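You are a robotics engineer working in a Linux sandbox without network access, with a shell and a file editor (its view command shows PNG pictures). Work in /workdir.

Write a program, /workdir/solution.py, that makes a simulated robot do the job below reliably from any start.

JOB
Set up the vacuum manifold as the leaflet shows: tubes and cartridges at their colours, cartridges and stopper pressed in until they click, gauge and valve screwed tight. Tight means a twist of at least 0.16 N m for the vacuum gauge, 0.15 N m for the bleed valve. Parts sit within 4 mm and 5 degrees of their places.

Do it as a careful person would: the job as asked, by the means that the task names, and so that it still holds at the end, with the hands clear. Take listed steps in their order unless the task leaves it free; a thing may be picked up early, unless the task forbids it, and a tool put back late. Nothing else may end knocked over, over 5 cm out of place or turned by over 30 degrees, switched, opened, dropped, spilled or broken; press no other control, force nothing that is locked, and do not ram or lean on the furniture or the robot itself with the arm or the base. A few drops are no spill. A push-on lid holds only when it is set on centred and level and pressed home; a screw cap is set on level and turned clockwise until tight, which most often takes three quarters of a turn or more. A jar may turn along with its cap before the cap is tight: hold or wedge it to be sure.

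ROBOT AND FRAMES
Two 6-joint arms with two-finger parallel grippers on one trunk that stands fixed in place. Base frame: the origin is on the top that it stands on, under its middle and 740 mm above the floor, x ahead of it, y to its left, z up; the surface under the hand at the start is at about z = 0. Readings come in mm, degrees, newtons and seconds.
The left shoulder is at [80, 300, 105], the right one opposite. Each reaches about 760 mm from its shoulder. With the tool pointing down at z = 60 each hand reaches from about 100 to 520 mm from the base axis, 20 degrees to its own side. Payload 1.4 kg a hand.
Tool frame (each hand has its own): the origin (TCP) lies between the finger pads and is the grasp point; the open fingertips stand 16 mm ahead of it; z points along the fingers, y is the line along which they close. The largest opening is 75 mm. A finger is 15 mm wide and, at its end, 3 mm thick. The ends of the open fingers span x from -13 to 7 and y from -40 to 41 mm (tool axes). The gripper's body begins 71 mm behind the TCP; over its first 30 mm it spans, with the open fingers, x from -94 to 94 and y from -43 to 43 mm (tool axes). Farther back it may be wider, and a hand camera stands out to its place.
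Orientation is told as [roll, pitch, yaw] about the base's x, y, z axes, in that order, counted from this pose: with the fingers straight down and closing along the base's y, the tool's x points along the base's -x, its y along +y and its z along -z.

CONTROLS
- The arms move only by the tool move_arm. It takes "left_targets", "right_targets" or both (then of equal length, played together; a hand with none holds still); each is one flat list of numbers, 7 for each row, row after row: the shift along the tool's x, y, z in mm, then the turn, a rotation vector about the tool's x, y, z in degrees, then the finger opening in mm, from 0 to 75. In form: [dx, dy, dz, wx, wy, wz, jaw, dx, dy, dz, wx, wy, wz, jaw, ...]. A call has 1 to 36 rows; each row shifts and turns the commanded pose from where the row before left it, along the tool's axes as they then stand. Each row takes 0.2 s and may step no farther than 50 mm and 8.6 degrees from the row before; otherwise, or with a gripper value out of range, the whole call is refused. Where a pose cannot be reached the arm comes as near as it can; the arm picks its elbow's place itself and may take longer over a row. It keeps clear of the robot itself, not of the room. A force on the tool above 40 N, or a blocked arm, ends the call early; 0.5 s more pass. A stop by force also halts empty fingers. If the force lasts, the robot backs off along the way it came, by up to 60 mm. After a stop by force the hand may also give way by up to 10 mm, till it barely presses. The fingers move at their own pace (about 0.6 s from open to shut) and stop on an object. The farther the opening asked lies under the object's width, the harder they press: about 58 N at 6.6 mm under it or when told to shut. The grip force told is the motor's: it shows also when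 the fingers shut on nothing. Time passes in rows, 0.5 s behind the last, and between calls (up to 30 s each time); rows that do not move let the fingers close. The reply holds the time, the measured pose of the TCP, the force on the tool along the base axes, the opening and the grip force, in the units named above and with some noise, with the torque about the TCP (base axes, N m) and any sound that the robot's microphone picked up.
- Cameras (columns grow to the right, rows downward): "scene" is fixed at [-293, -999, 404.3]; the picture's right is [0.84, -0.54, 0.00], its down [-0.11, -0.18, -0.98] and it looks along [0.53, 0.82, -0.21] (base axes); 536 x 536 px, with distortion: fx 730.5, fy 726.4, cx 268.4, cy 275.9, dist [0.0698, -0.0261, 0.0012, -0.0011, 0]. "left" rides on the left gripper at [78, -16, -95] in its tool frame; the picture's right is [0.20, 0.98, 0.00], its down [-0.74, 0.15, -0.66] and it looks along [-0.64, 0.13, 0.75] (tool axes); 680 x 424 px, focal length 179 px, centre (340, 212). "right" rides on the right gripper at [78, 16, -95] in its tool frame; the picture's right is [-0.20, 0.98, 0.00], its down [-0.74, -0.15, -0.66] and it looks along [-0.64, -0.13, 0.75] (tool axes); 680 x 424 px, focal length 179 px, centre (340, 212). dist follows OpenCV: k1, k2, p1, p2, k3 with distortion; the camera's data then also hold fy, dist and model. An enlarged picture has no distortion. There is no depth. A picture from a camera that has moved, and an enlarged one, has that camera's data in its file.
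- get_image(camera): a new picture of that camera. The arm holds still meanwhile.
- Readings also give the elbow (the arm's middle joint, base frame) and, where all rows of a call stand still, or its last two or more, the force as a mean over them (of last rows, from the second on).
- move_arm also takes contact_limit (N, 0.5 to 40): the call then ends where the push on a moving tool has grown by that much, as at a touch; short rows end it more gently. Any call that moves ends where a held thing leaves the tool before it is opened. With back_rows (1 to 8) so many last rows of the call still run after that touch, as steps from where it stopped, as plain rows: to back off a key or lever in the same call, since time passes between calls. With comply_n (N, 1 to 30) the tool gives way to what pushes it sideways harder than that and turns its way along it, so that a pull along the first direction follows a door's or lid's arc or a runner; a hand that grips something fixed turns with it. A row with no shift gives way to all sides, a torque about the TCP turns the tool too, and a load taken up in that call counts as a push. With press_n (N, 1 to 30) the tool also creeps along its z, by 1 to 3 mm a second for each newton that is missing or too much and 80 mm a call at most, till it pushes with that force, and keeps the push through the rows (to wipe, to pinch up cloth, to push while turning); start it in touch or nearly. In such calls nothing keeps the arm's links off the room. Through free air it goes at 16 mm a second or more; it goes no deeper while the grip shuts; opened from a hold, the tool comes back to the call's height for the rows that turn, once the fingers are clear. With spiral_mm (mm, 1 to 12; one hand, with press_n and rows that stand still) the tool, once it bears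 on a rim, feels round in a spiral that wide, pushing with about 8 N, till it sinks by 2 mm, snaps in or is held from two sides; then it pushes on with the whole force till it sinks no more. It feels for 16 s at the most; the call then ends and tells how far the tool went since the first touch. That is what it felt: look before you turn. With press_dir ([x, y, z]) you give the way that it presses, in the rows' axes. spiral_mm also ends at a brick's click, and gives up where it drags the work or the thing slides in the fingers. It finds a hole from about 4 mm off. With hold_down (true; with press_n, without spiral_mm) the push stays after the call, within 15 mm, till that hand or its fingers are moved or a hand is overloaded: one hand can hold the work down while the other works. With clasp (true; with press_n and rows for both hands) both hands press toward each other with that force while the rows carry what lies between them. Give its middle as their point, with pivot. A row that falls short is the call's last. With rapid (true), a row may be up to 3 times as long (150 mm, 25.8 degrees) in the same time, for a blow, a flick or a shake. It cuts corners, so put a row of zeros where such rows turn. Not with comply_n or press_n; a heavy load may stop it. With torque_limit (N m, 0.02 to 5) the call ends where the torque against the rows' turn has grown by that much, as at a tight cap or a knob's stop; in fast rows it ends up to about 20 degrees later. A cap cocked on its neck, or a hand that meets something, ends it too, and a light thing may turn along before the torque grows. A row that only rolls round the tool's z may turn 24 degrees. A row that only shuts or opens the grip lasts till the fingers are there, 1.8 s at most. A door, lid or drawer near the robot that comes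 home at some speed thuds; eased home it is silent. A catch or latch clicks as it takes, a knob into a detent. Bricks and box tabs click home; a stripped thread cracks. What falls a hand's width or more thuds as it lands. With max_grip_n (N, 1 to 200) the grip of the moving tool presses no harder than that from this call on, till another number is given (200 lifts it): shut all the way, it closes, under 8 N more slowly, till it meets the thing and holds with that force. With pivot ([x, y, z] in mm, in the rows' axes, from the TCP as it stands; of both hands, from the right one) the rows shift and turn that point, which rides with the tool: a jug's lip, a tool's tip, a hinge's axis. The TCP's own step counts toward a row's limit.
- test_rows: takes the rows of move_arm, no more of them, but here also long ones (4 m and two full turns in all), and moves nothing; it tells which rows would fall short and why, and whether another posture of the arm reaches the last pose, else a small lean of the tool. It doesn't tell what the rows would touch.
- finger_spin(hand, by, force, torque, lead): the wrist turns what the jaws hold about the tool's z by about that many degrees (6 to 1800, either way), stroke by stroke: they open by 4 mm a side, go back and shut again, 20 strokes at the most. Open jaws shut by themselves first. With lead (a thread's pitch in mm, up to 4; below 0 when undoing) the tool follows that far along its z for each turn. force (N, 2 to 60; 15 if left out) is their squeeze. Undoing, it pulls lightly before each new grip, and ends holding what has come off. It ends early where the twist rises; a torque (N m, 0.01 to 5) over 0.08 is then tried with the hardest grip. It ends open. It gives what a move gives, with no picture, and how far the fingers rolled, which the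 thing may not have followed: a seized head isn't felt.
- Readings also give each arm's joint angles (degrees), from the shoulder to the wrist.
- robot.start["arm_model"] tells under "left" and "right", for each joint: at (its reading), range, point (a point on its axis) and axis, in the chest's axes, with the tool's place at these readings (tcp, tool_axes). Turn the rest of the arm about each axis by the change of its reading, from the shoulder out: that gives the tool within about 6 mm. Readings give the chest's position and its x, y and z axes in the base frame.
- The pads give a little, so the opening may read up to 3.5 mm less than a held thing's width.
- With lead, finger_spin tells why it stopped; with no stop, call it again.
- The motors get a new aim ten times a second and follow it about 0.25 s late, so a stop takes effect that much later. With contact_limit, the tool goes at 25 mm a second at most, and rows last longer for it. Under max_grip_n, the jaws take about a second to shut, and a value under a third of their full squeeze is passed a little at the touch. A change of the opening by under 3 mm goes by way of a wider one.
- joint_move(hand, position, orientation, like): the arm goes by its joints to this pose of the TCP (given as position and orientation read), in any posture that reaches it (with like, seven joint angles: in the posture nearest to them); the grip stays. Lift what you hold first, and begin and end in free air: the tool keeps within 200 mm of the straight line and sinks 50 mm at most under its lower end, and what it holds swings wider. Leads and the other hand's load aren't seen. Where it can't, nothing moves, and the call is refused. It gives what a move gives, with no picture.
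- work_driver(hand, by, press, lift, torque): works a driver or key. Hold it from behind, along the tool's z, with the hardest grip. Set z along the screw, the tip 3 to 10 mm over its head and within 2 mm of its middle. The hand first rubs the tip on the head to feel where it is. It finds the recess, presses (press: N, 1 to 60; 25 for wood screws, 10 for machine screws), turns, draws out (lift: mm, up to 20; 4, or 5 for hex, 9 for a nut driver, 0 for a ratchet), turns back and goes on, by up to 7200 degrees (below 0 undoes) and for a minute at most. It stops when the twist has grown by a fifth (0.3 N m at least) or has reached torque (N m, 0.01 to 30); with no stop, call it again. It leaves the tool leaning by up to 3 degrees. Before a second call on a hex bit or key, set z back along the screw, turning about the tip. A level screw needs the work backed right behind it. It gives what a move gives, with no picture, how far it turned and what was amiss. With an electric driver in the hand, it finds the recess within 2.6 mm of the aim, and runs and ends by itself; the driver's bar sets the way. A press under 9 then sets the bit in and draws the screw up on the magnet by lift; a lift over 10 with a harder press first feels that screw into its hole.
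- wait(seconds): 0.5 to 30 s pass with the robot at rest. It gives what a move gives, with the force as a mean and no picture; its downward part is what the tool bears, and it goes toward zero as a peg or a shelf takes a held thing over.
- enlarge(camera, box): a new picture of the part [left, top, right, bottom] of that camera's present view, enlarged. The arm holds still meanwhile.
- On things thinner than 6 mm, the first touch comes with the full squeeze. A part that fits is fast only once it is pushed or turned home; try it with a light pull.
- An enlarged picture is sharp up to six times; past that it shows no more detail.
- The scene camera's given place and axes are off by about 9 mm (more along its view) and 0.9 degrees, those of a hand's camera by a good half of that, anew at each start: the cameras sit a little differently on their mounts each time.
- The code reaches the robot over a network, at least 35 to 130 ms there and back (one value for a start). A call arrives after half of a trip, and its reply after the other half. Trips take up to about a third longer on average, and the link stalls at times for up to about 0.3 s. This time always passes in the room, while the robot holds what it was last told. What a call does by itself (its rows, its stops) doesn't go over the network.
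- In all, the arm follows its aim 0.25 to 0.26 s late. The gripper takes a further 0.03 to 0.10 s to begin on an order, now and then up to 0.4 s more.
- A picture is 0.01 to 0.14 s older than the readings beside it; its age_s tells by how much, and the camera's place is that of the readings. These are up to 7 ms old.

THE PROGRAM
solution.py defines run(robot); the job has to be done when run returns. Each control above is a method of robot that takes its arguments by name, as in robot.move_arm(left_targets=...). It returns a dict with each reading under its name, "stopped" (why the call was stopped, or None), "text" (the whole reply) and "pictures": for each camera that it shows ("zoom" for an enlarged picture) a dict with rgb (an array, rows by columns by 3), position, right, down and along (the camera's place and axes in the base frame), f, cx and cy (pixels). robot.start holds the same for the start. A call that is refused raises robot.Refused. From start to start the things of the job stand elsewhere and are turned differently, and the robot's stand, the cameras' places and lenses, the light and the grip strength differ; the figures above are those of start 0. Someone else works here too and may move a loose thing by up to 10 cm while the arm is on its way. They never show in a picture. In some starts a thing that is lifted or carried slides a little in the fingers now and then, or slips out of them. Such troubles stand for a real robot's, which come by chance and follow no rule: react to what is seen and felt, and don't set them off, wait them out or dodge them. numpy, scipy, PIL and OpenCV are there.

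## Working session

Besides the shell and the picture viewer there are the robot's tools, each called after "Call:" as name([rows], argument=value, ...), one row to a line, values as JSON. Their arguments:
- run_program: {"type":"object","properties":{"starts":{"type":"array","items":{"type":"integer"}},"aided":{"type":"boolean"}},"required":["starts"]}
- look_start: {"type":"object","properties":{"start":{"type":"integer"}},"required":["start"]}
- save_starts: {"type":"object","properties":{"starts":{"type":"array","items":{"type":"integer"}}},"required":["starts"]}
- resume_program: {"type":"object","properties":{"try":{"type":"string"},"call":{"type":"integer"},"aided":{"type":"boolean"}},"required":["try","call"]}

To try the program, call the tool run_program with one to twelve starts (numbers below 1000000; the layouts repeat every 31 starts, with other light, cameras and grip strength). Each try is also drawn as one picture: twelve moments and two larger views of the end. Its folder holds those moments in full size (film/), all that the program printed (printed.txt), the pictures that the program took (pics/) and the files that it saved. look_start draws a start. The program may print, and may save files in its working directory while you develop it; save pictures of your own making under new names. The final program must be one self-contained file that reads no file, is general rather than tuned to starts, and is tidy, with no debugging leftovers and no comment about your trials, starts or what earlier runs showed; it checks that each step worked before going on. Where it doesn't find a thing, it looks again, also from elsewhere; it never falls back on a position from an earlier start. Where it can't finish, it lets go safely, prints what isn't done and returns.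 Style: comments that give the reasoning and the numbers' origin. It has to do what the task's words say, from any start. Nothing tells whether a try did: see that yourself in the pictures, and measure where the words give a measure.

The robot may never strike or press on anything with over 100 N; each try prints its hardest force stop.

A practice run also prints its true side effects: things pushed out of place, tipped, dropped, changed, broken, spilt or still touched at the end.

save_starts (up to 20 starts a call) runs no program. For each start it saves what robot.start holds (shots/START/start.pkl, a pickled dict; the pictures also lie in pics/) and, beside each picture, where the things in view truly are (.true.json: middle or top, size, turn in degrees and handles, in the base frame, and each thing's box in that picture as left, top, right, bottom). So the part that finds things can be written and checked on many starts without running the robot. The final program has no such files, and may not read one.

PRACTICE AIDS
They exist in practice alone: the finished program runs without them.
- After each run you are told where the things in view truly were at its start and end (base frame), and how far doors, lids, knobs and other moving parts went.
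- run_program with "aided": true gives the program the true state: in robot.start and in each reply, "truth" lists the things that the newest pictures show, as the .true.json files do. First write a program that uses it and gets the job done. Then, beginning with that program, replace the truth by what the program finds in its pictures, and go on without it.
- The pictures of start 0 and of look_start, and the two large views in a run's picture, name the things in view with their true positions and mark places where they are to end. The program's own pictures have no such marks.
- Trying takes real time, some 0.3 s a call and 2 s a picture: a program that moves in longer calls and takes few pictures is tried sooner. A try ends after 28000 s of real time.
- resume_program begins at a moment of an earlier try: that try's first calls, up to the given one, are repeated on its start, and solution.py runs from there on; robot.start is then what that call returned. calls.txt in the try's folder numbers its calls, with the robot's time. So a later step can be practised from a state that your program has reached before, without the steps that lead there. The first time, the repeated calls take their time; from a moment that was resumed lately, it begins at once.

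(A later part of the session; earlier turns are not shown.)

```bash
cd /workdir; ls -R runs/003_start10; cat runs/003_start10/calls.txt; head -c 3500 runs/003_start10/printed.txt
```

```text
runs/003_start10:
calls.txt
film
film.png
pics
printed.txt
solution.py

runs/003_start10/film:
00_0s.png
01_0s.png
02_0s.png
03_0s.png
04_0s.png
05_0s.png
06_1s.png
07_1s.png
08_1s.png
09_1s.png
10_1s.png
11_1s.png

runs/003_start10/pics:
000_left.json
000_left.png
000_right.json
000_right.png
000_scene.json
000_scene.png
001_zoom.json
001_zoom.png
003_left.json
003_left.png
004_zoom.json
004_zoom.png
1 0.1 s enlarge
2 1.1 s joint_move
3 1.2 s get_image
4 1.3 s enlarge
2.56 times; it has an f, cx and cy of its own
time: 1.1
left_position: [439.8, 149.8, 248.4]
left_orientation: [0.2, -34.7, -0.4]
left_contact_force: [5.5, -2.5, 5.0]
left_ft_torque: [0.05, 0.07, -0.01]
left_width: 75.0
left_grasp_force: 0.3
left_joint angles: [25.1, 15.5, 0.0, 61.6, 70.8, 103.9, 20.7]
left_elbow: [142.0, 261.9, 358.9]
right_position: [399.7, -297.3, 130.6]
right_orientation: [0.3, -0.5, -0.3]
right_contact_force: [1.5, -0.1, 1.3]
right_ft_torque: [-0.02, 0.0, 0.01]
right_width: 75.0
right_grasp_force: 0.1
right_joint angles: [0.2, 24.8, 0.0, 72.9, 81.8, 89.7, 0.6]
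right_elbow: [191.1, -299.1, 344.9]
chest position: [0.1, -0.0, 105.0]
chest axes: [[1.0, 0.0, 0.0], [0.0, 1.0, 0.0], [0.0, 0.0, 1.0]]
taken
2.00 times; it has an f, cx and cy of its own
{'position': (3,), 'right': (3,), 'down': (3,), 'along': (3,), 'f': 358.5, 'cx': 340.0, 'cy': 324.0, 'age_s': 0.041, 'rgb': (424, 680, 3)}
[{'name': 'collection rack', 'centre': [222.0, 436.0, 53.0], 'size': [200.0, 82.0, 105.0], 'yaw': -1.0, 'tilt': 0, 'foot_top_z': [0.0, 105.0]}, {'name': 'manifold lid', 'centre': [431.0, 519.0, 22.0], 'size': [228.0, 108.0, 44.0], 'yaw': 79.0, 'tilt': 0, 'foot_top_z': [0.0, 44.0]}, {'name': 'red collection tube', 'centre': [458.0, -169.0, 54.0], 'size': [16.0, 16.0, 100.0], 'yaw': -86.0, 'tilt': 0, 'foot_top_z': [4.0, 104.0]}, {'name': 'stopcock', 'centre': [255.0, -50.0, 6.0], 'size': [13.0, 22.0, 49.0], 'yaw': 106.0, 'tilt': 90, 'foot_top_z': [-2.0, 15.0]}, {'name': 'yellow collection tube', 'centre': [464.0, -257.0, 54.0], 'size': [16.0, 16.0, 100.0], 'yaw': -86.0, 'tilt': 0, 'foot_top_z': [4.0, 104.0]}, {'name': 'stopcock', 'centre': [461.0, -334.0, 6.0], 'size': [13.0, 22.0, 49.0], 'yaw': 132.0, 'tilt': 90, 'foot_top_z': [-2.0, 15.0]}, {'name': 'green collection tube', 'centre': [452.0, -81.0, 54.0], 'size': [16.0, 16.0, 100.0], 'yaw': -86.0, 'tilt': 0, 'foot_top_z': [4.0, 104.0]}, {'name': 'stopcock', 'centre': [166.0, -280.0, 6.0], 'size': [13.0, 22.0, 49.0], 'yaw': 93.0, 'tilt': 90, 'foot_top_z': [-2.0, 15.0]}, {'name': 'blue collection tube', 'centre': [461.0, -213.0, 54.0], 'size': [16.0, 16.0, 100.0], 'yaw': -86.0, 'tilt': 0, 'foot_top_z': [4.0, 104.0]}, {'name': 'stopcock', 'centre': [227.0, 122.0, 6.0], 'size': [13.0, 22.0, 49.0], 'yaw': 76.0, 'tilt': 90, 'foot_top_z': [-2.0, 15.0]}, {'name': 'purple collection tube', 'centre': [455.0, -125.0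, 54.0], 'size': [16.0, 16.0, 100.0], 'yaw': -86.0, 'tilt': 0, 'foot_top_z': [4.0, 104.0]}, {'name': 'stopcock', 'centre': [534.0, -214.0, 6.0], 'size': [13.0, 22.0, 49.0], 'yaw': 27.0, 'tilt': 90, 'foot_top_z': [-2.0, 15.0]}, {'name': 'red cartridge', 'centre': [413.0, -216.0, 42.0], 'size': [21.0, 21.0, 76.0], 'yaw': 94.0, 'tilt': 0, 'foot_top_z': [4.0, 80.0]}, {'name': 'yellow cartridge', 'centre': [356.0, -85.0, 9.0], 'size': [21.0, 21.0, 76.0], 'yaw': -176.0, 'tilt': 88, 'foot_top_z': [-3.0, 21.0]}, {'name': 'green cartridge', 'centre': [379.0, -314.0, 9.0], 'size': [21.0, 21.0, 76.0], 'yaw': -139.0, 'tilt': 88, 'foot_top_z': [-3.0, 21.0]}, {'name': 'blue cartridge', 'centre': [407.0, -128.0, 42.0], 'size': [21.0, 21.0, 76.0], 'yaw': 94.0, 'tilt': 0, 'foot_top_z': [4.0, 80.0]}]
dict_keys(['stopped', 'text', '2.00 times; it has an f, cx and cy of its own', 'truth', 'pictures'])
['Refused', '__class__', '__delattr__', '__dict__', '__dir__', '__doc__', '__eq__', '__firstlineno__', '__format__', '__ge__', '__getattr__', '__getattribute__', '__getstate__', '__gt__', '__hash__', '__init__',
```

View /workdir/runs/003_start10/film.png

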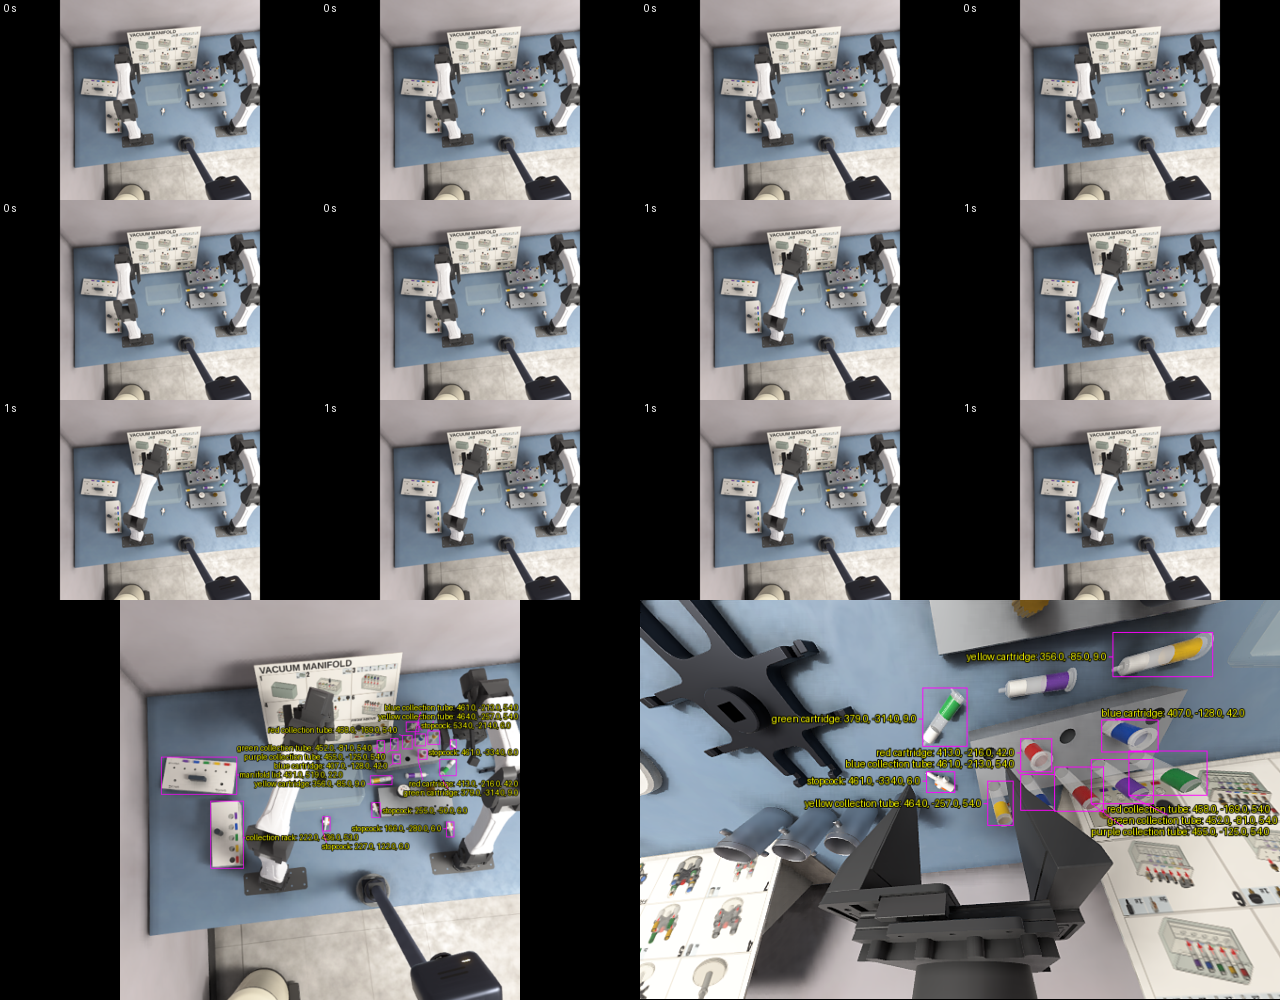

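View /workdir/runs/003_start10/pics/001_zoom.png

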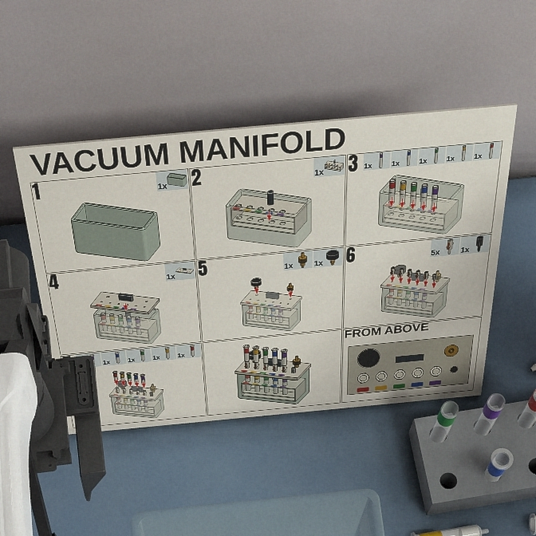

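View /workdir/runs/003_start10/pics/003_left.png

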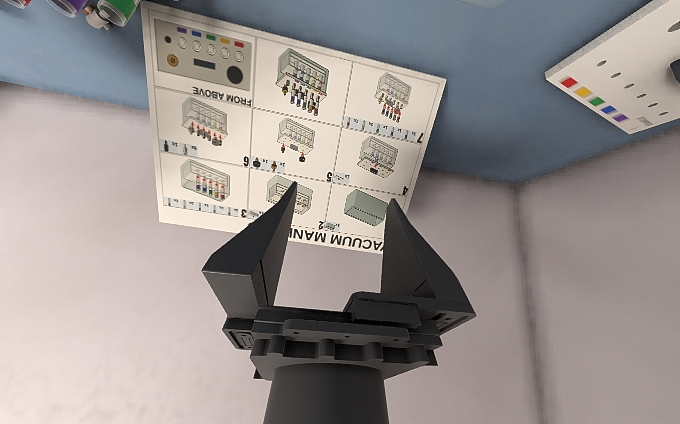

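```bash
cd /workdir; cat > solution.py <<'E'
import numpy as np, cv2
def run(robot):
    r=robot.joint_move(hand="left",position=[440,150,300],orientation=[0,-62,0])
    r=robot.get_image(camera="left")
    r=robot.joint_move(hand="left",position=[470,150,290],orientation=[0,-55,0])
    r=robot.get_image(camera="left")
    r=robot.joint_move(hand="left",position=[440,150,250],orientation=[0,-35,0])
    for y in (0,62,124,180):
      for x in (140,240,340):
        r=robot.enlarge(camera="left",box=[x,y,x+113,y+71])
    r=robot.joint_move(hand="left",position=[400,400,250],orientation=[0,0,0])
    for y in (90,125,158):
      for x in (180,245,310):
        r=robot.enlarge(camera="scene",box=[x,y-15,x+75,y+60])
E
```

```text
(no output)
```

Call:
run_program(starts=[10])

```text
start 10: the program crashed; ended at 4 s after 18 calls; force stops 0; side effects: none; picture: runs/004_start10/film.png
truly, at the start (base frame, mm): collection rack middle [222.0, 436.0, 53.0], turned -1.0 degrees; manifold lid middle [431.0, 519.0, 22.0], turned 79.0 degrees; red collection tube middle [458.0, -169.0, 54.0], turned -86.0 degrees; stopcock middle [255.0, -50.0, 6.0], turned 106.0 degrees; yellow collection tube middle [464.0, -257.0, 54.0], turned -86.0 degrees; stopcock middle [461.0, -334.0, 6.0], turned 132.0 degrees; green collection tube middle [452.0, -81.0, 54.0], turned -86.0 degrees; stopcock middle [166.0, -280.0, 6.0], turned 93.0 degrees; blue collection tube middle [461.0, -213.0, 54.0], turned -86.0 degrees; stopcock middle [227.0, 122.0, 6.0], turned 76.0 degrees; purple collection tube middle [455.0, -125.0, 54.0], turned -86.0 degrees; stopcock middle [534.0, -214.0, 6.0], turned 27.0 degrees; red cartridge middle [413.0, -216.0, 42.0], turned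 94.0 degrees; yellow cartridge middle [356.0, -85.0, 9.0], turned -176.0 degrees; green cartridge middle [379.0, -314.0, 9.0], turned -139.0 degrees; blue cartridge middle [407.0, -128.0, 42.0], turned 94.0 degrees
truly, at the end (base frame, mm): collection rack middle [222.0, 436.0, 53.0], turned -1.0 degrees; manifold lid middle [431.0, 519.0, 22.0], turned 79.0 degrees; red collection tube middle [458.0, -169.0, 54.0], turned -86.0 degrees; stopcock middle [255.0, -50.0, 6.0], turned 106.0 degrees; yellow collection tube middle [464.0, -257.0, 54.0], turned -86.0 degrees; stopcock middle [461.0, -334.0, 6.0], turned 132.0 degrees; green collection tube middle [452.0, -81.0, 54.0], turned -86.0 degrees; stopcock middle [166.0, -280.0, 6.0], turned 93.0 degrees; blue collection tube middle [461.0, -213.0, 54.0], turned -86.0 degrees; stopcock middle [227.0, 122.0, 6.0], turned 76.0 degrees; purple collection tube middle [455.0, -125.0, 54.0], turned -86.0 degrees; stopcock middle [534.0, -214.0, 6.0], turned 27.0 degrees; red cartridge middle [413.0, -216.0, 42.0], turned 94.0 degrees; yellow cartridge middle [356.0, -85.0, 9.0], turned -176.0 degrees; green cartridge middle [379.0, -314.0, 9.0], turned -139.0 degrees; blue cartridge middle [407.0, -128.0, 42.0], turned 94.0 degrees
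Traceback (most recent call last):
  File "solution.py", line 11, in run
    r=robot.joint_move(hand="left",position=[400,400,250],orientation=[0,0,0])
Refused: it found no way there; nothing moved
```

```bash
cd /workdir; ls runs/004_start10/pics | grep png; python3 -c "
import cv2,numpy as np,glob
fs=sorted(glob.glob('runs/004_start10/pics/*zoom.png'))
ims=[cv2.imread(f) for f in fs]
print([i.shape for i in ims])
rows=[np.hstack(ims[i*3:i*3+3]) for i in range(4)]
a=np.vstack(rows)[::-1,::-1]
cv2.imwrite('tmp/a.png',a)
"
```

```text
000_left.png
000_right.png
000_scene.png
002_left.png
004_left.png
006_zoom.png
007_zoom.png
008_zoom.png
009_zoom.png
010_zoom.png
011_zoom.png
012_zoom.png
013_zoom.png
014_zoom.png
015_zoom.png
016_zoom.png
017_zoom.png
[(424, 680, 3), (424, 680, 3), (424, 680, 3), (424, 680, 3), (424, 680, 3), (424, 680, 3), (424, 680, 3), (424, 680, 3), (424, 680, 3), (424, 680, 3), (424, 680, 3), (424, 680, 3)]
```

View /workdir/tmp/a.png

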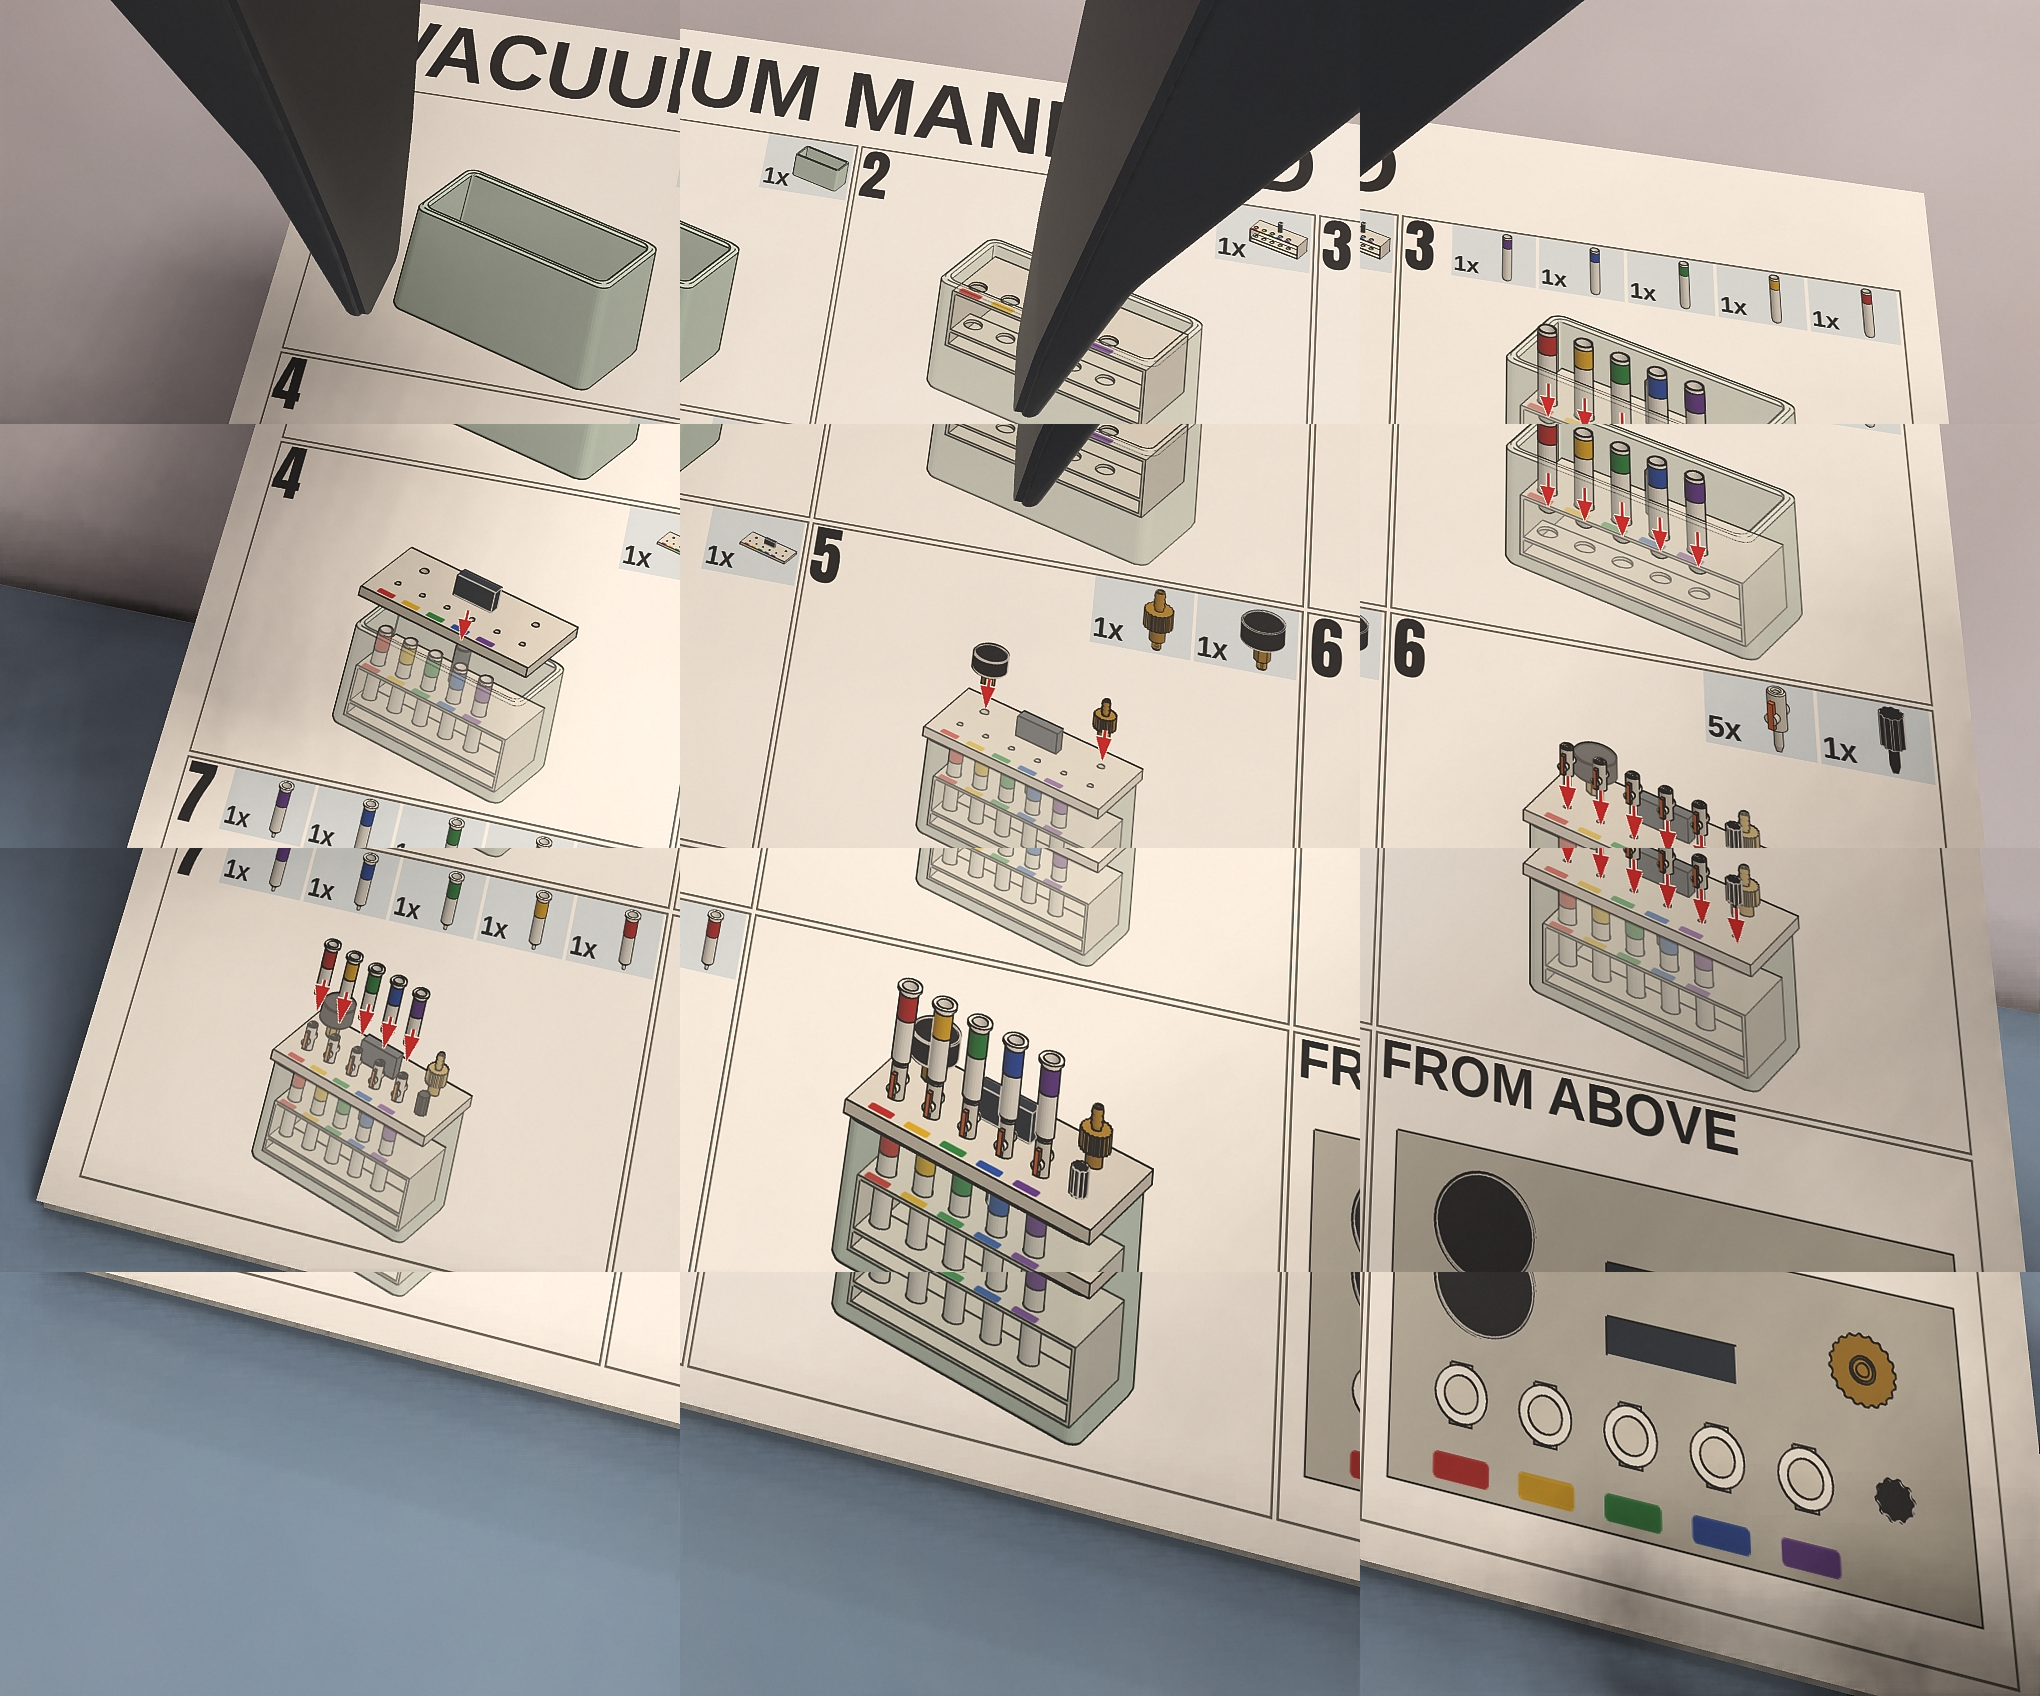

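```bash
cd /workdir; cat > tmp/lay.py <<'E'
import json,glob,numpy as np,cv2
im=np.full((1300,1500,3),255,np.uint8)
def P(x,y): return (int(750-y*1.1),int(900-x*1.1))
names=set()
for s in range(20):
    T=json.load(open(f'shots/{s}/pics/000_scene.true.json'))['things']
    T2=json.load(open(f'shots/{s}/pics/000_left.true.json'))['things']
    out=[]
    for t in T:
        n=t['name']; names.add((n,tuple(t['size'])))
        c=t['centre']
        if 'tube' in n and 'red' not in n: continue
        out.append(f"{n.replace('collection ','').replace('cartridge','c').replace('stopcock','sc').replace('manifold ','')}({c[0]:.0f},{c[1]:.0f},{c[2]:.0f};{t['yaw']:.0f},{t['tilt']:.0f})")
    print(s,len(T),' '.join(out))
print(names)
E
python3 tmp/lay.py
```

```text
0 16 rack(262,383,53;164,0) lid(505,549,22;-128,0) red tube(465,-123,54;-88,0) sc(482,124,6;168,90) sc(546,-252,6;-108,90) sc(139,120,6;-85,90) sc(277,-309,6;-55,90) red c(418,-169,42;92,0) yellow c(484,32,9;-110,88) green c(369,-304,9;-113,88) blue c(415,-81,42;92,0) purple c(417,-125,42;92,0)
1 16 rack(288,434,53;108,0) lid(453,384,22;-86,0) red tube(497,-148,54;-87,0) sc(140,101,6;93,90) sc(461,157,6;125,90) sc(524,-324,6;64,90) sc(135,-186,6;-40,90) sc(214,96,6;44,90) red c(451,-194,42;93,0) yellow c(419,18,9;-179,88) green c(379,-294,9;-89,88) blue c(447,-106,42;93,0)
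2 16 rack(235,253,53;-83,0) lid(427,267,22;72,0) red tube(446,-270,54;-90,0) sc(506,-125,6;15,90) sc(226,-42,6;-176,90) sc(148,-85,6;75,90) sc(221,81,6;167,90) sc(418,25,6;-50,90) red c(398,-314,42;90,0) yellow c(379,-140,9;-120,88) green c(483,-410,9;118,88) blue c(398,-226,42;90,0)
3 16 rack(187,524,53;-135,0) lid(404,504,22;-97,0) red tube(487,14,54;-95,0) sc(476,272,6;158,90) sc(113,77,6;-130,90) sc(586,-144,6;44,90) sc(489,-168,6;14,90) red c(362,-119,9;-26,88) yellow c(353,22,9;163,88) green c(352,-250,9;141,88) blue c(444,63,42;85,0) purple c(382,54,9;22,88)
4 16 rack(241,400,53;-129,0) lid(431,387,22;-79,0) red tube(446,-170,54;-90,0) sc(157,-265,6;-121,90) sc(537,-165,6;-15,90) sc(125,-167,6;127,90) sc(185,-7,6;-148,90) red c(398,-214,42;90,0) yellow c(398,-82,42;90,0) green c(412,-351,9;-133,88) blue c(355,-150,9;5,88) purple c(398,-170,42;90,0)
5 16 rack(263,102,53;-6,0) lid(346,277,22;-153,0) red tube(446,-370,54;-90,0) sc(99,-473,6;-27,90) sc(169,-218,6;110,90) sc(114,-404,6;-63,90) sc(506,-311,6;33,90) sc(341,-471,6;-5,90) red c(398,-414,42;90,0) yellow c(433,-125,9;177,88) green c(380,-536,9;171,88) blue c(398,-326,42;90,0)
6 16 rack(195,449,53;70,0) lid(443,391,22;-89,0) red tube(446,-170,54;-90,0) sc(295,266,6;-166,90) sc(187,267,6;-97,90) sc(566,-152,6;175,90) sc(348,-33,6;10,90) sc(165,-85,6;-60,90) red c(398,-214,42;90,0) yellow c(473,1,9;-119,88) green c(382,-343,9;39,88) blue c(398,-126,42;90,0)
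7 16 rack(148,127,53;92,0) lid(414,250,22;-33,0) red tube(477,-345,54;-91,0) sc(155,-121,6;65,90) sc(156,-238,6;-106,90) sc(107,-422,6;43,90) sc(99,-509,6;81,90) sc(436,-157,6;-115,90) red c(428,-388,42;89,0) yellow c(363,-237,9;-103,88) green c(380,-519,9;22,88) blue c(429,-300,42;89,0) purple c(429,-344,42;89,0)
8 16 rack(170,111,53;-59,0) lid(432,332,22;-81,0) red tube(466,-301,54;-94,0) sc(432,26,6;-99,90) sc(444,-61,6;34,90) sc(223,-65,6;-49,90) sc(392,-213,6;-6,90) sc(495,-162,6;-118,90) red c(327,-203,31;168,91) yellow c(414,-151,9;-92,88) green c(412,-385,42;86,0) blue c(421,-254,42;86,0)
9 16 rack(210,521,53;-90,0) lid(478,547,22;-167,0) red tube(494,-68,54;-94,0) sc(209,344,6;81,90) sc(461,176,6;134,90) sc(111,-189,6;-151,90) sc(176,24,6;-121,90) sc(448,123,6;-135,90) red c(443,-109,42;86,0) yellow c(420,23,9;-3,88) green c(366,-239,9;39,88) blue c(450,-21,42;86,0)
10 16 rack(222,436,53;-1,0) lid(431,519,22;79,0) red tube(458,-169,54;-86,0) sc(255,-50,6;106,90) sc(461,-334,6;132,90) sc(166,-280,6;93,90) sc(227,122,6;76,90) sc(534,-214,6;27,90) red c(413,-216,42;94,0) yellow c(356,-85,9;-176,88) green c(379,-314,9;-139,88) blue c(407,-128,42;94,0)
11 16 rack(239,274,53;175,0) lid(487,363,22;-90,0) red tube(436,-281,54;-90,0) sc(550,-281,6;144,90) sc(216,24,6;-38,90) sc(431,-52,6;-85,90) sc(324,-465,6;-110,90) sc(151,-215,6;80,90) red c(388,-325,42;90,0) yellow c(371,-139,9;111,88) green c(411,-459,9;-126,88) blue c(388,-237,42;90,0)
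12 16 rack(203,409,53;-113,0) lid(436,430,22;-109,0) red tube(446,-170,54;-90,0) sc(366,-366,6;-49,90) sc(95,-112,6;131,90) sc(540,-202,6;-151,90) sc(174,-20,6;-89,90) sc(142,-339,6;56,90) red c(398,-214,42;90,0) yellow c(463,7,9;-47,88) green c(398,-258,42;90,0) blue c(398,-126,42;90,0)
13 16 rack(289,416,53;-59,0) lid(457,380,22;-93,0) red tube(472,-152,54;-96,0) sc(496,9,6;-90,90) sc(504,-317,6;95,90) sc(205,91,6;-77,90) sc(173,-237,6;-90,90) sc(177,13,6;104,90) red c(420,-191,42;84,0) yellow c(441,20,9;172,88) green c(415,-234,42;84,0) blue c(366,-146,9;-177,88)
14 16 rack(91,666,53;-25,0) lid(329,722,22;-80,0) red tube(429,278,54;-85,0) sc(140,531,6;140,90) sc(135,403,6;28,90) sc(150,223,6;-102,90) sc(309,279,6;40,90) red c(305,118,9;-171,88) yellow c(374,362,42;95,0) green c(444,92,9;-51,88) blue c(378,318,42;95,0) purple c(381,274,42;95,0)
15 16 rack(103,644,53;-42,0) lid(383,911,22;-16,0) red tube(399,282,54;-90,0) sc(177,409,6;110,90) sc(219,97,6;-17,90) sc(563,272,6;167,90) sc(1,465,6;-133,90) sc(138,309,6;-164,90) red c(313,220,9;6,88) yellow c(314,375,9;152,88) green c(323,112,9;-73,88) blue c(285,354,9;-2,88)
16 16 rack(89,679,53;163,0) lid(441,852,22;162,0) red tube(463,196,54;-86,0) sc(432,498,6;-119,90) sc(318,63,6;-6,90) sc(335,33,6;105,90) sc(139,127,6;-170,90) sc(189,353,6;139,90) red c(418,149,42;94,0) yellow c(435,385,9;-164,88) green c(421,105,42;94,0) blue c(378,208,9;-23,88)
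17 16 rack(97,689,53;-41,0) lid(342,791,22;-100,0) red tube(420,198,54;-92,0) sc(383,405,6;-23,90) sc(400,461,6;101,90) sc(149,352,6;-116,90) sc(220,22,6;-152,90) red c(370,156,42;88,0) yellow c(362,345,9;-13,88) green c(387,43,9;-35,88) blue c(373,244,42;88,0) purple c(315,216,9;147,88)
18 16 rack(161,673,53;171,0) lid(203,871,22;-12,0) red tube(417,157,54;-93,0) sc(177,544,6;-148,90) sc(267,154,6;4,90) sc(367,321,6;-81,90) sc(147,390,6;-16,90) sc(361,-18,6;133,90) red c(367,115,42;87,0) yellow c(304,298,9;-17,88) green c(319,57,9;-149,88) blue c(372,203,42;87,0)
19 16 rack(260,396,53;4,0) lid(524,470,22;178,0) red tube(461,-111,54;-108,0) sc(363,-264,6;167,90) sc(141,-185,6;57,90) sc(142,145,6;-95,90) sc(289,-257,6;-55,90) sc(271,16,6;-50,90) red c(402,-139,42;72,0) yellow c(442,-13,42;73,0) green c(455,-275,9;-67,88) blue c(428,-55,42;73,0)
{('green collection tube', (16.0, 16.0, 100.0)), ('blue cartridge', (21.0, 21.0, 76.0)), ('yellow cartridge', (21.0, 21.0, 76.0)), ('green cartridge', (21.0, 21.0, 76.0)), ('red cartridge', (21.0, 21.0, 76.0)), ('purple cartridge', (21.0, 21.0, 76.0)), ('red collection tube', (16.0, 16.0, 100.0)), ('yellow collection tube', (16.0, 16.0, 100.0)), ('stopcock', (13.0, 22.0, 49.0)), ('manifold lid', (228.0, 108.0, 44.0)), ('purple collection tube', (16.0, 16.0, 100.0)), ('collection rack', (200.0, 82.0, 105.0)), ('blue collection tube', (16.0, 16.0, 100.0))}
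```

View /workdir/tmp/m12.png

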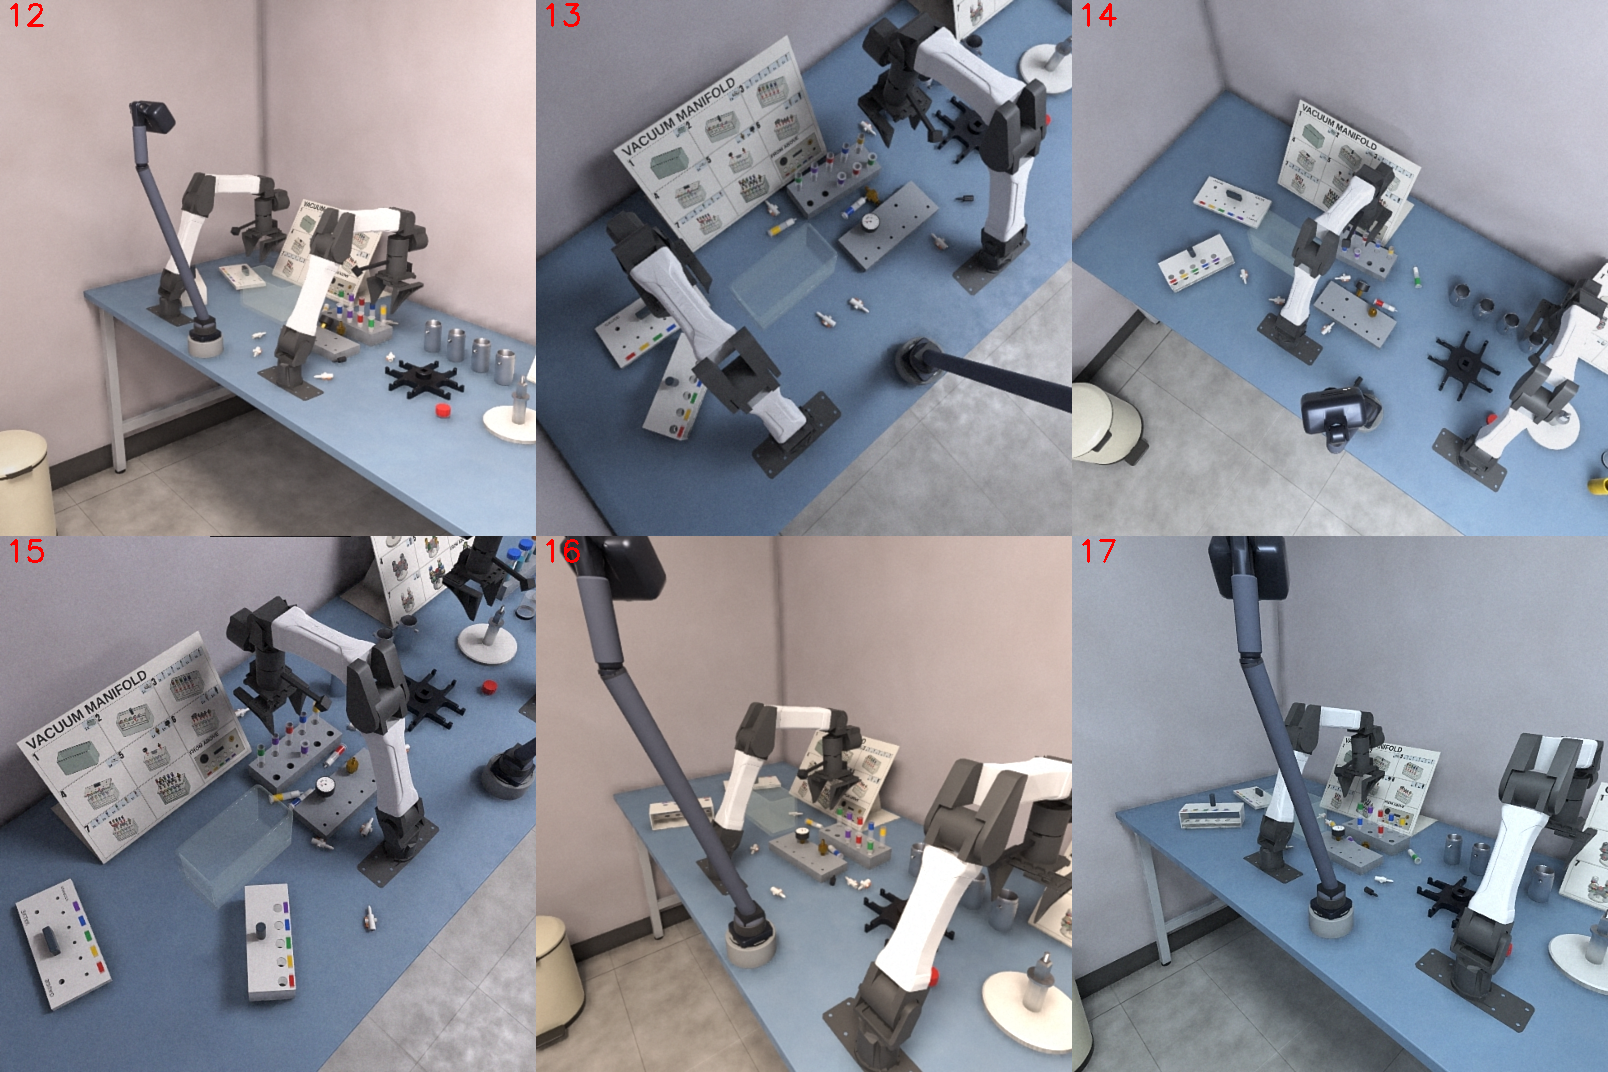

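```bash
cd /workdir; cat > tmp/kin0.py <<'E'
import pickle,numpy as np
from scipy.spatial.transform import Rotation as Rot
np.set_printoptions(precision=4,suppress=True,linewidth=160)
for h in ('left','right'):
  acc=[]
  for s in range(20):
    st=pickle.load(open(f'shots/{s}/start.pkl','rb'))
    m=st['arm_model'][h]
    idx=[0,1,3,4,5,6]
    P=np.array(m['point'])[idx]; A=np.array(m['axis'])[idx]; q=np.radians(np.array(m['at'])[idx])
    tcp=np.array(m['tcp']); R=np.array(m['tool_axes']).T
    ref=np.radians([0,0,90,0,90,0])
    for i in range(6):
        r=Rot.from_rotvec(A[i]/np.linalg.norm(A[i])*(ref[i]-q[i])).as_matrix()
        for j in range(i+1,6):
            P[j]=P[i]+r@(P[j]-P[i]);A[j]=r@A[j]
        tcp=P[i]+r@(tcp-P[i]);R=r@R
    acc.append(np.vstack([P,A,tcp,R.T]))
  acc=np.array(acc); print(h); print(np.hstack([acc.mean(0),acc.std(0)]))
# camera in tool
for h in ('left','right'):
  acc=[]
  for s in range(20):
    st=pickle.load(open(f'shots/{s}/start.pkl','rb'))
    m=st['arm_model'][h];R=np.array(m['tool_axes']).T;p=st['pictures'][h]
    acc.append([R.T@(p['position']-np.array(m['tcp'])-[0,0,105]),R.T@p['right'],R.T@p['down'],R.T@p['along']])
  acc=np.array(acc); print(h); print(np.hstack([acc.mean(0),acc.std(0)]))
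E
python3 tmp/kin0.py
cat > solution.py <<'E'
import numpy as np, cv2, time, os, sys
def show(r,h='left'):
    print(r['time'],r[h+'_position'],r[h+'_orientation'],r[h+'_contact_force'],r[h+'_ft_torque'],r[h+'_width'],r['stopped'],list(r['pictures']),round(time.time()-T0,1))
def run(robot):
    global T0
    T0=time.time()
    print(os.getcwd(),os.path.exists('/workdir/tmp'))
    show(robot.start)
    r=robot.move_arm(left_targets=[0,0,0,0,0,0,75]);show(r);print(r['text'])
    for i in range(4):
        r=robot.move_arm(left_targets=[0,0,0,0,0,0,75]);show(r)
    for i in range(8):
        r=robot.move_arm(left_targets=[1,0,0,0,0,0,75]);show(r)
    for i in range(8):
        r=robot.move_arm(left_targets=[-1,0,0,0,0,0,75]);show(r)
    for i in range(6):
        r=robot.move_arm(left_targets=[0,1,0,0,0,0,75]);show(r)
    for i in range(6):
        r=robot.move_arm(left_targets=[0,0,1,0,0,0,75]);show(r)
    for i in range(6):
        r=robot.move_arm(left_targets=[0,0,-1,0,0,0,75]);show(r)
    r=robot.move_arm(left_targets=[0,0,40,0,0,0,75]);show(r)
    r=robot.wait(seconds=1);show(r)
    r=robot.move_arm(left_targets=[0,0,-40,0,0,0,75]);show(r)
    r=robot.wait(seconds=1);show(r)
    print(robot.test_rows(left_targets=[0,0,-10,0,0,0,75]*8)['text'])
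    r=robot.move_arm(left_targets=[0,0,-10,0,0,0,75]*8);show(r);print(r['text'])
    r=robot.move_arm(left_targets=[0,0,10,0,0,0,75]*4);show(r)
    r=robot.get_image(camera='left');print(time.time()-T0)
    r=robot.enlarge(camera='left',box=[300,100,413,171]);print(time.time()-T0)
    r=robot.enlarge(camera='left',box=[300,100,400,200]);print(time.time()-T0,r['text'],r['pictures']['zoom']['rgb'].shape)
E
```

```text
left
[[ 60.     300.     -40.9      0.       0.       0.    ]
 [ 80.0002 299.986    0.       0.       0.0098   0.    ]
 [ 79.9786 299.9648 264.0273   0.0373   0.0222   0.0319]
 [324.9816 299.969  324.0388   0.0362   0.0208   0.0373]
 [398.9814 300.0043 363.5344   0.0439   0.035    0.0553]
 [434.2831 299.9944 324.0464   0.0364   0.0373   0.0433]
 [  0.       0.      -1.       0.       0.       0.    ]
 [  0.       1.       0.       0.0001   0.       0.    ]
 [  0.       1.       0.       0.0001   0.       0.    ]
 [  0.       1.       0.       0.0001   0.       0.    ]
 [ -0.      -0.       1.       0.0001   0.       0.    ]
 [ -1.      -0.      -0.       0.       0.0001   0.0001]
 [565.282  300.0017 280.0433   0.0592   0.0371   0.0668]
 [  0.      -0.      -1.       0.0001   0.0001   0.    ]
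 [ -0.       1.      -0.       0.0001   0.       0.0001]
 [  1.       0.       0.       0.       0.0001   0.0001]]
right
[[  60.     -300.      -40.9       0.        0.        0.    ]
 [  79.9983 -299.979     0.        0.0082    0.0103    0.    ]
 [  79.9874 -299.9766  264.0302    0.0314    0.0272    0.0299]
 [ 324.9879 -299.9675  324.0402    0.0317    0.0322    0.0334]
 [ 398.9894 -300.0013  363.5439    0.0503    0.0369    0.0567]
 [ 434.2895 -299.9848  324.0502    0.0316    0.0284    0.0472]
 [   0.        0.        1.        0.        0.        0.    ]
 [  -0.        1.        0.        0.        0.        0.    ]
 [  -0.        1.        0.        0.        0.        0.    ]
 [  -0.        1.        0.        0.        0.        0.    ]
 [   0.        0.       -1.        0.0001    0.        0.    ]
 [   1.        0.       -0.        0.        0.0001    0.0001]
 [ 565.2994 -299.9903  280.0361    0.0286    0.0508    0.0457]
 [   0.        0.       -1.        0.0001    0.0001    0.    ]
 [   0.        1.        0.        0.0001    0.        0.0001]
 [   1.        0.       -0.        0.        0.0001    0.0001]]
left
[[ 77.5484 -17.2278 -94.6915   1.1636   0.7259   0.1042]
 [  0.2029   0.9792  -0.0004   0.0006   0.0001   0.001 ]
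 [ -0.7384   0.1527  -0.6569   0.0005   0.0008   0.0006]
 [ -0.6432   0.1335   0.754    0.0006   0.0009   0.0006]]
right
[[ 78.4507  16.0978 -94.7344   0.3498   0.6516   0.1228]
 [ -0.203    0.9792  -0.0004   0.0005   0.0001   0.0009]
 [ -0.7383  -0.1533  -0.6568   0.0006   0.0007   0.0006]
 [ -0.6432  -0.133    0.7541   0.0007   0.0008   0.0006]]
```

Call:
run_program(starts=[10])

```text
start 10: the program ran to its end; ended at 38 s after 49 calls; force stops 0; side effects: none; picture: runs/005_start10/film.png
truly, at the start (base frame, mm): collection rack middle [222.0, 436.0, 53.0], turned -1.0 degrees; manifold lid middle [431.0, 519.0, 22.0], turned 79.0 degrees; red collection tube middle [458.0, -169.0, 54.0], turned -86.0 degrees; stopcock middle [255.0, -50.0, 6.0], turned 106.0 degrees; yellow collection tube middle [464.0, -257.0, 54.0], turned -86.0 degrees; stopcock middle [461.0, -334.0, 6.0], turned 132.0 degrees; green collection tube middle [452.0, -81.0, 54.0], turned -86.0 degrees; stopcock middle [166.0, -280.0, 6.0], turned 93.0 degrees; blue collection tube middle [461.0, -213.0, 54.0], turned -86.0 degrees; stopcock middle [227.0, 122.0, 6.0], turned 76.0 degrees; purple collection tube middle [455.0, -125.0, 54.0], turned -86.0 degrees; stopcock middle [534.0, -214.0, 6.0], turned 27.0 degrees; red cartridge middle [413.0, -216.0, 42.0], turned 94.0 degrees; yellow cartridge middle [356.0, -85.0, 9.0], turned -176.0 degrees; green cartridge middle [379.0, -314.0, 9.0], turned -139.0 degrees; blue cartridge middle [407.0, -128.0, 42.0], turned 94.0 degrees
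truly, at the end (base frame, mm): collection rack middle [222.0, 436.0, 53.0], turned -1.0 degrees; manifold lid middle [431.0, 519.0, 22.0], turned 79.0 degrees; red collection tube middle [458.0, -169.0, 54.0], turned -86.0 degrees; stopcock middle [255.0, -50.0, 6.0], turned 106.0 degrees; yellow collection tube middle [464.0, -257.0, 54.0], turned -86.0 degrees; stopcock middle [461.0, -334.0, 6.0], turned 132.0 degrees; green collection tube middle [452.0, -81.0, 54.0], turned -86.0 degrees; stopcock middle [166.0, -280.0, 6.0], turned 93.0 degrees; blue collection tube middle [461.0, -213.0, 54.0], turned -86.0 degrees; stopcock middle [227.0, 122.0, 6.0], turned 76.0 degrees; purple collection tube middle [455.0, -125.0, 54.0], turned -86.0 degrees; stopcock middle [534.0, -214.0, 6.0], turned 27.0 degrees; red cartridge middle [413.0, -216.0, 42.0], turned 94.0 degrees; yellow cartridge middle [356.0, -85.0, 9.0], turned -176.0 degrees; green cartridge middle [379.0, -314.0, 9.0], turned -139.0 degrees; blue cartridge middle [407.0, -128.0, 42.0], turned 94.0 degrees
, 0.04] 75.0 None [] 19.6
26.4 [397.8, 303.3, 127.5] [-0.3, 0.1, 0.5] [3.6, -0.2, 1.2] [0.04, 0.0, 0.01] 75.0 None [] 20.1
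27.2 [398.3, 302.9, 128.1] [-0.3, -0.1, 0.4] [-1.1, -0.5, -2.2] [0.01, -0.02, 0.03] 75.0 None [] 20.5
28.0 [399.1, 303.3, 129.4] [-0.3, -0.2, 0.4] [-1.4, 0.3, -1.9] [0.03, -0.06, 0.02] 75.0 None [] 21.5
28.8 [399.2, 303.0, 130.4] [-0.3, -0.3, 0.4] [-1.7, 0.2, -2.9] [0.02, -0.08, 0.0] 75.0 None [] 22.0
29.6 [399.5, 302.7, 132.2] [-0.3, -0.4, 0.4] [-4.7, -1.5, -2.9] [-0.05, -0.01, 0.02] 75.0 None [] 22.4
30.3 [399.4, 303.4, 133.3] [-0.3, -0.4, 0.5] [-5.5, 0.2, -2.1] [0.01, -0.02, 0.04] 75.0 None [] 22.9
31.1 [398.2, 303.7, 92.9] [-0.3, 0.0, 0.4] [6.0, -0.4, 0.6] [-0.01, 0.11, 0.03] 75.0 None [] 23.4
32.7 [397.9, 303.7, 92.7] [-0.3, 0.1, 0.5] [4.4, -0.2, 0.2] [0.02, 0.01, 0.03] 75.0 None [] 24.1
33.5 [398.6, 304.2, 132.0] [-0.3, -0.3, 0.5] [-3.6, 0.0, -2.3] [0.0, -0.1, 0.03] 75.0 None [] 25.2
35.0 [398.8, 304.2, 132.1] [-0.3, -0.3, 0.5] [-3.1, -0.4, -1.9] [-0.02, -0.01, 0.04] 75.0 None [] 26.0
left hand would fall short: row 3, 4, 5, 6, 7, 8 (row 3: joint 4 at its end (1 is at the shoulder); short by 9.0 mm and 0.0 degrees; no clear posture reaches the last pose from here; it does with the tool turned by [0.0, -15.0, 0.0] degrees about the base axes)
36.3 [397.9, 303.5, 154.9] [-0.3, -0.5, 0.4] [-5.4, -0.2, -3.0] [-0.02, -0.05, 0.02] 75.0 None [] 26.9
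time: 36.3
left_position: [397.9, 303.5, 154.9]
left_orientation: [-0.3, -0.5, 0.4]
left_contact_force: [-5.4, -0.2, -3.0]
left_ft_torque: [-0.02, -0.05, 0.02]
left_width: 75.0
left_grasp_force: 0.0
left_joint angles: [-0.7, 25.4, 0.0, 66.4, 87.7, 89.7, -0.3]
left_elbow: [192.9, 302.1, 343.9]
left hand out of reach, approached as far as the arm can: row 3 (row 3: joint 4 at its end (1 is at the shoulder); short by 8.0 mm and 0.0 degrees)
right_position: [399.7, -297.2, 130.5]
right_orientation: [0.3, -0.5, -0.3]
right_contact_force: [-0.2, -0.2, -0.1]
right_ft_torque: [0.03, 0.01, 0.0]
right_width: 75.0
right_grasp_force: 0.0
right_joint angles: [0.3, 24.8, 0.0, 72.9, 81.8, 89.7, 0.6]
right_elbow: [191.1, -299.1, 344.9]
left joints allow a turn about the tool's z of: [120.0, -120.0]
chest position: [0.1, -0.0, 105.0]
chest axes: [[1.0, 0.0, 0.0], [0.0, 1.0, 0.0], [0.0, 0.0, 1.0]]
37.7 [398.3, 303.7, 114.6] [-0.3, 0.1, 0.3] [4.6, -0.1, 2.1] [-0.02, 0.06, 0.02] 75.0 None [] 27.7
28.447078704833984
29.28832459449768
29.737106323242188 4.24 times; it has an f, cx and cy of its own (424, 680, 3)
```

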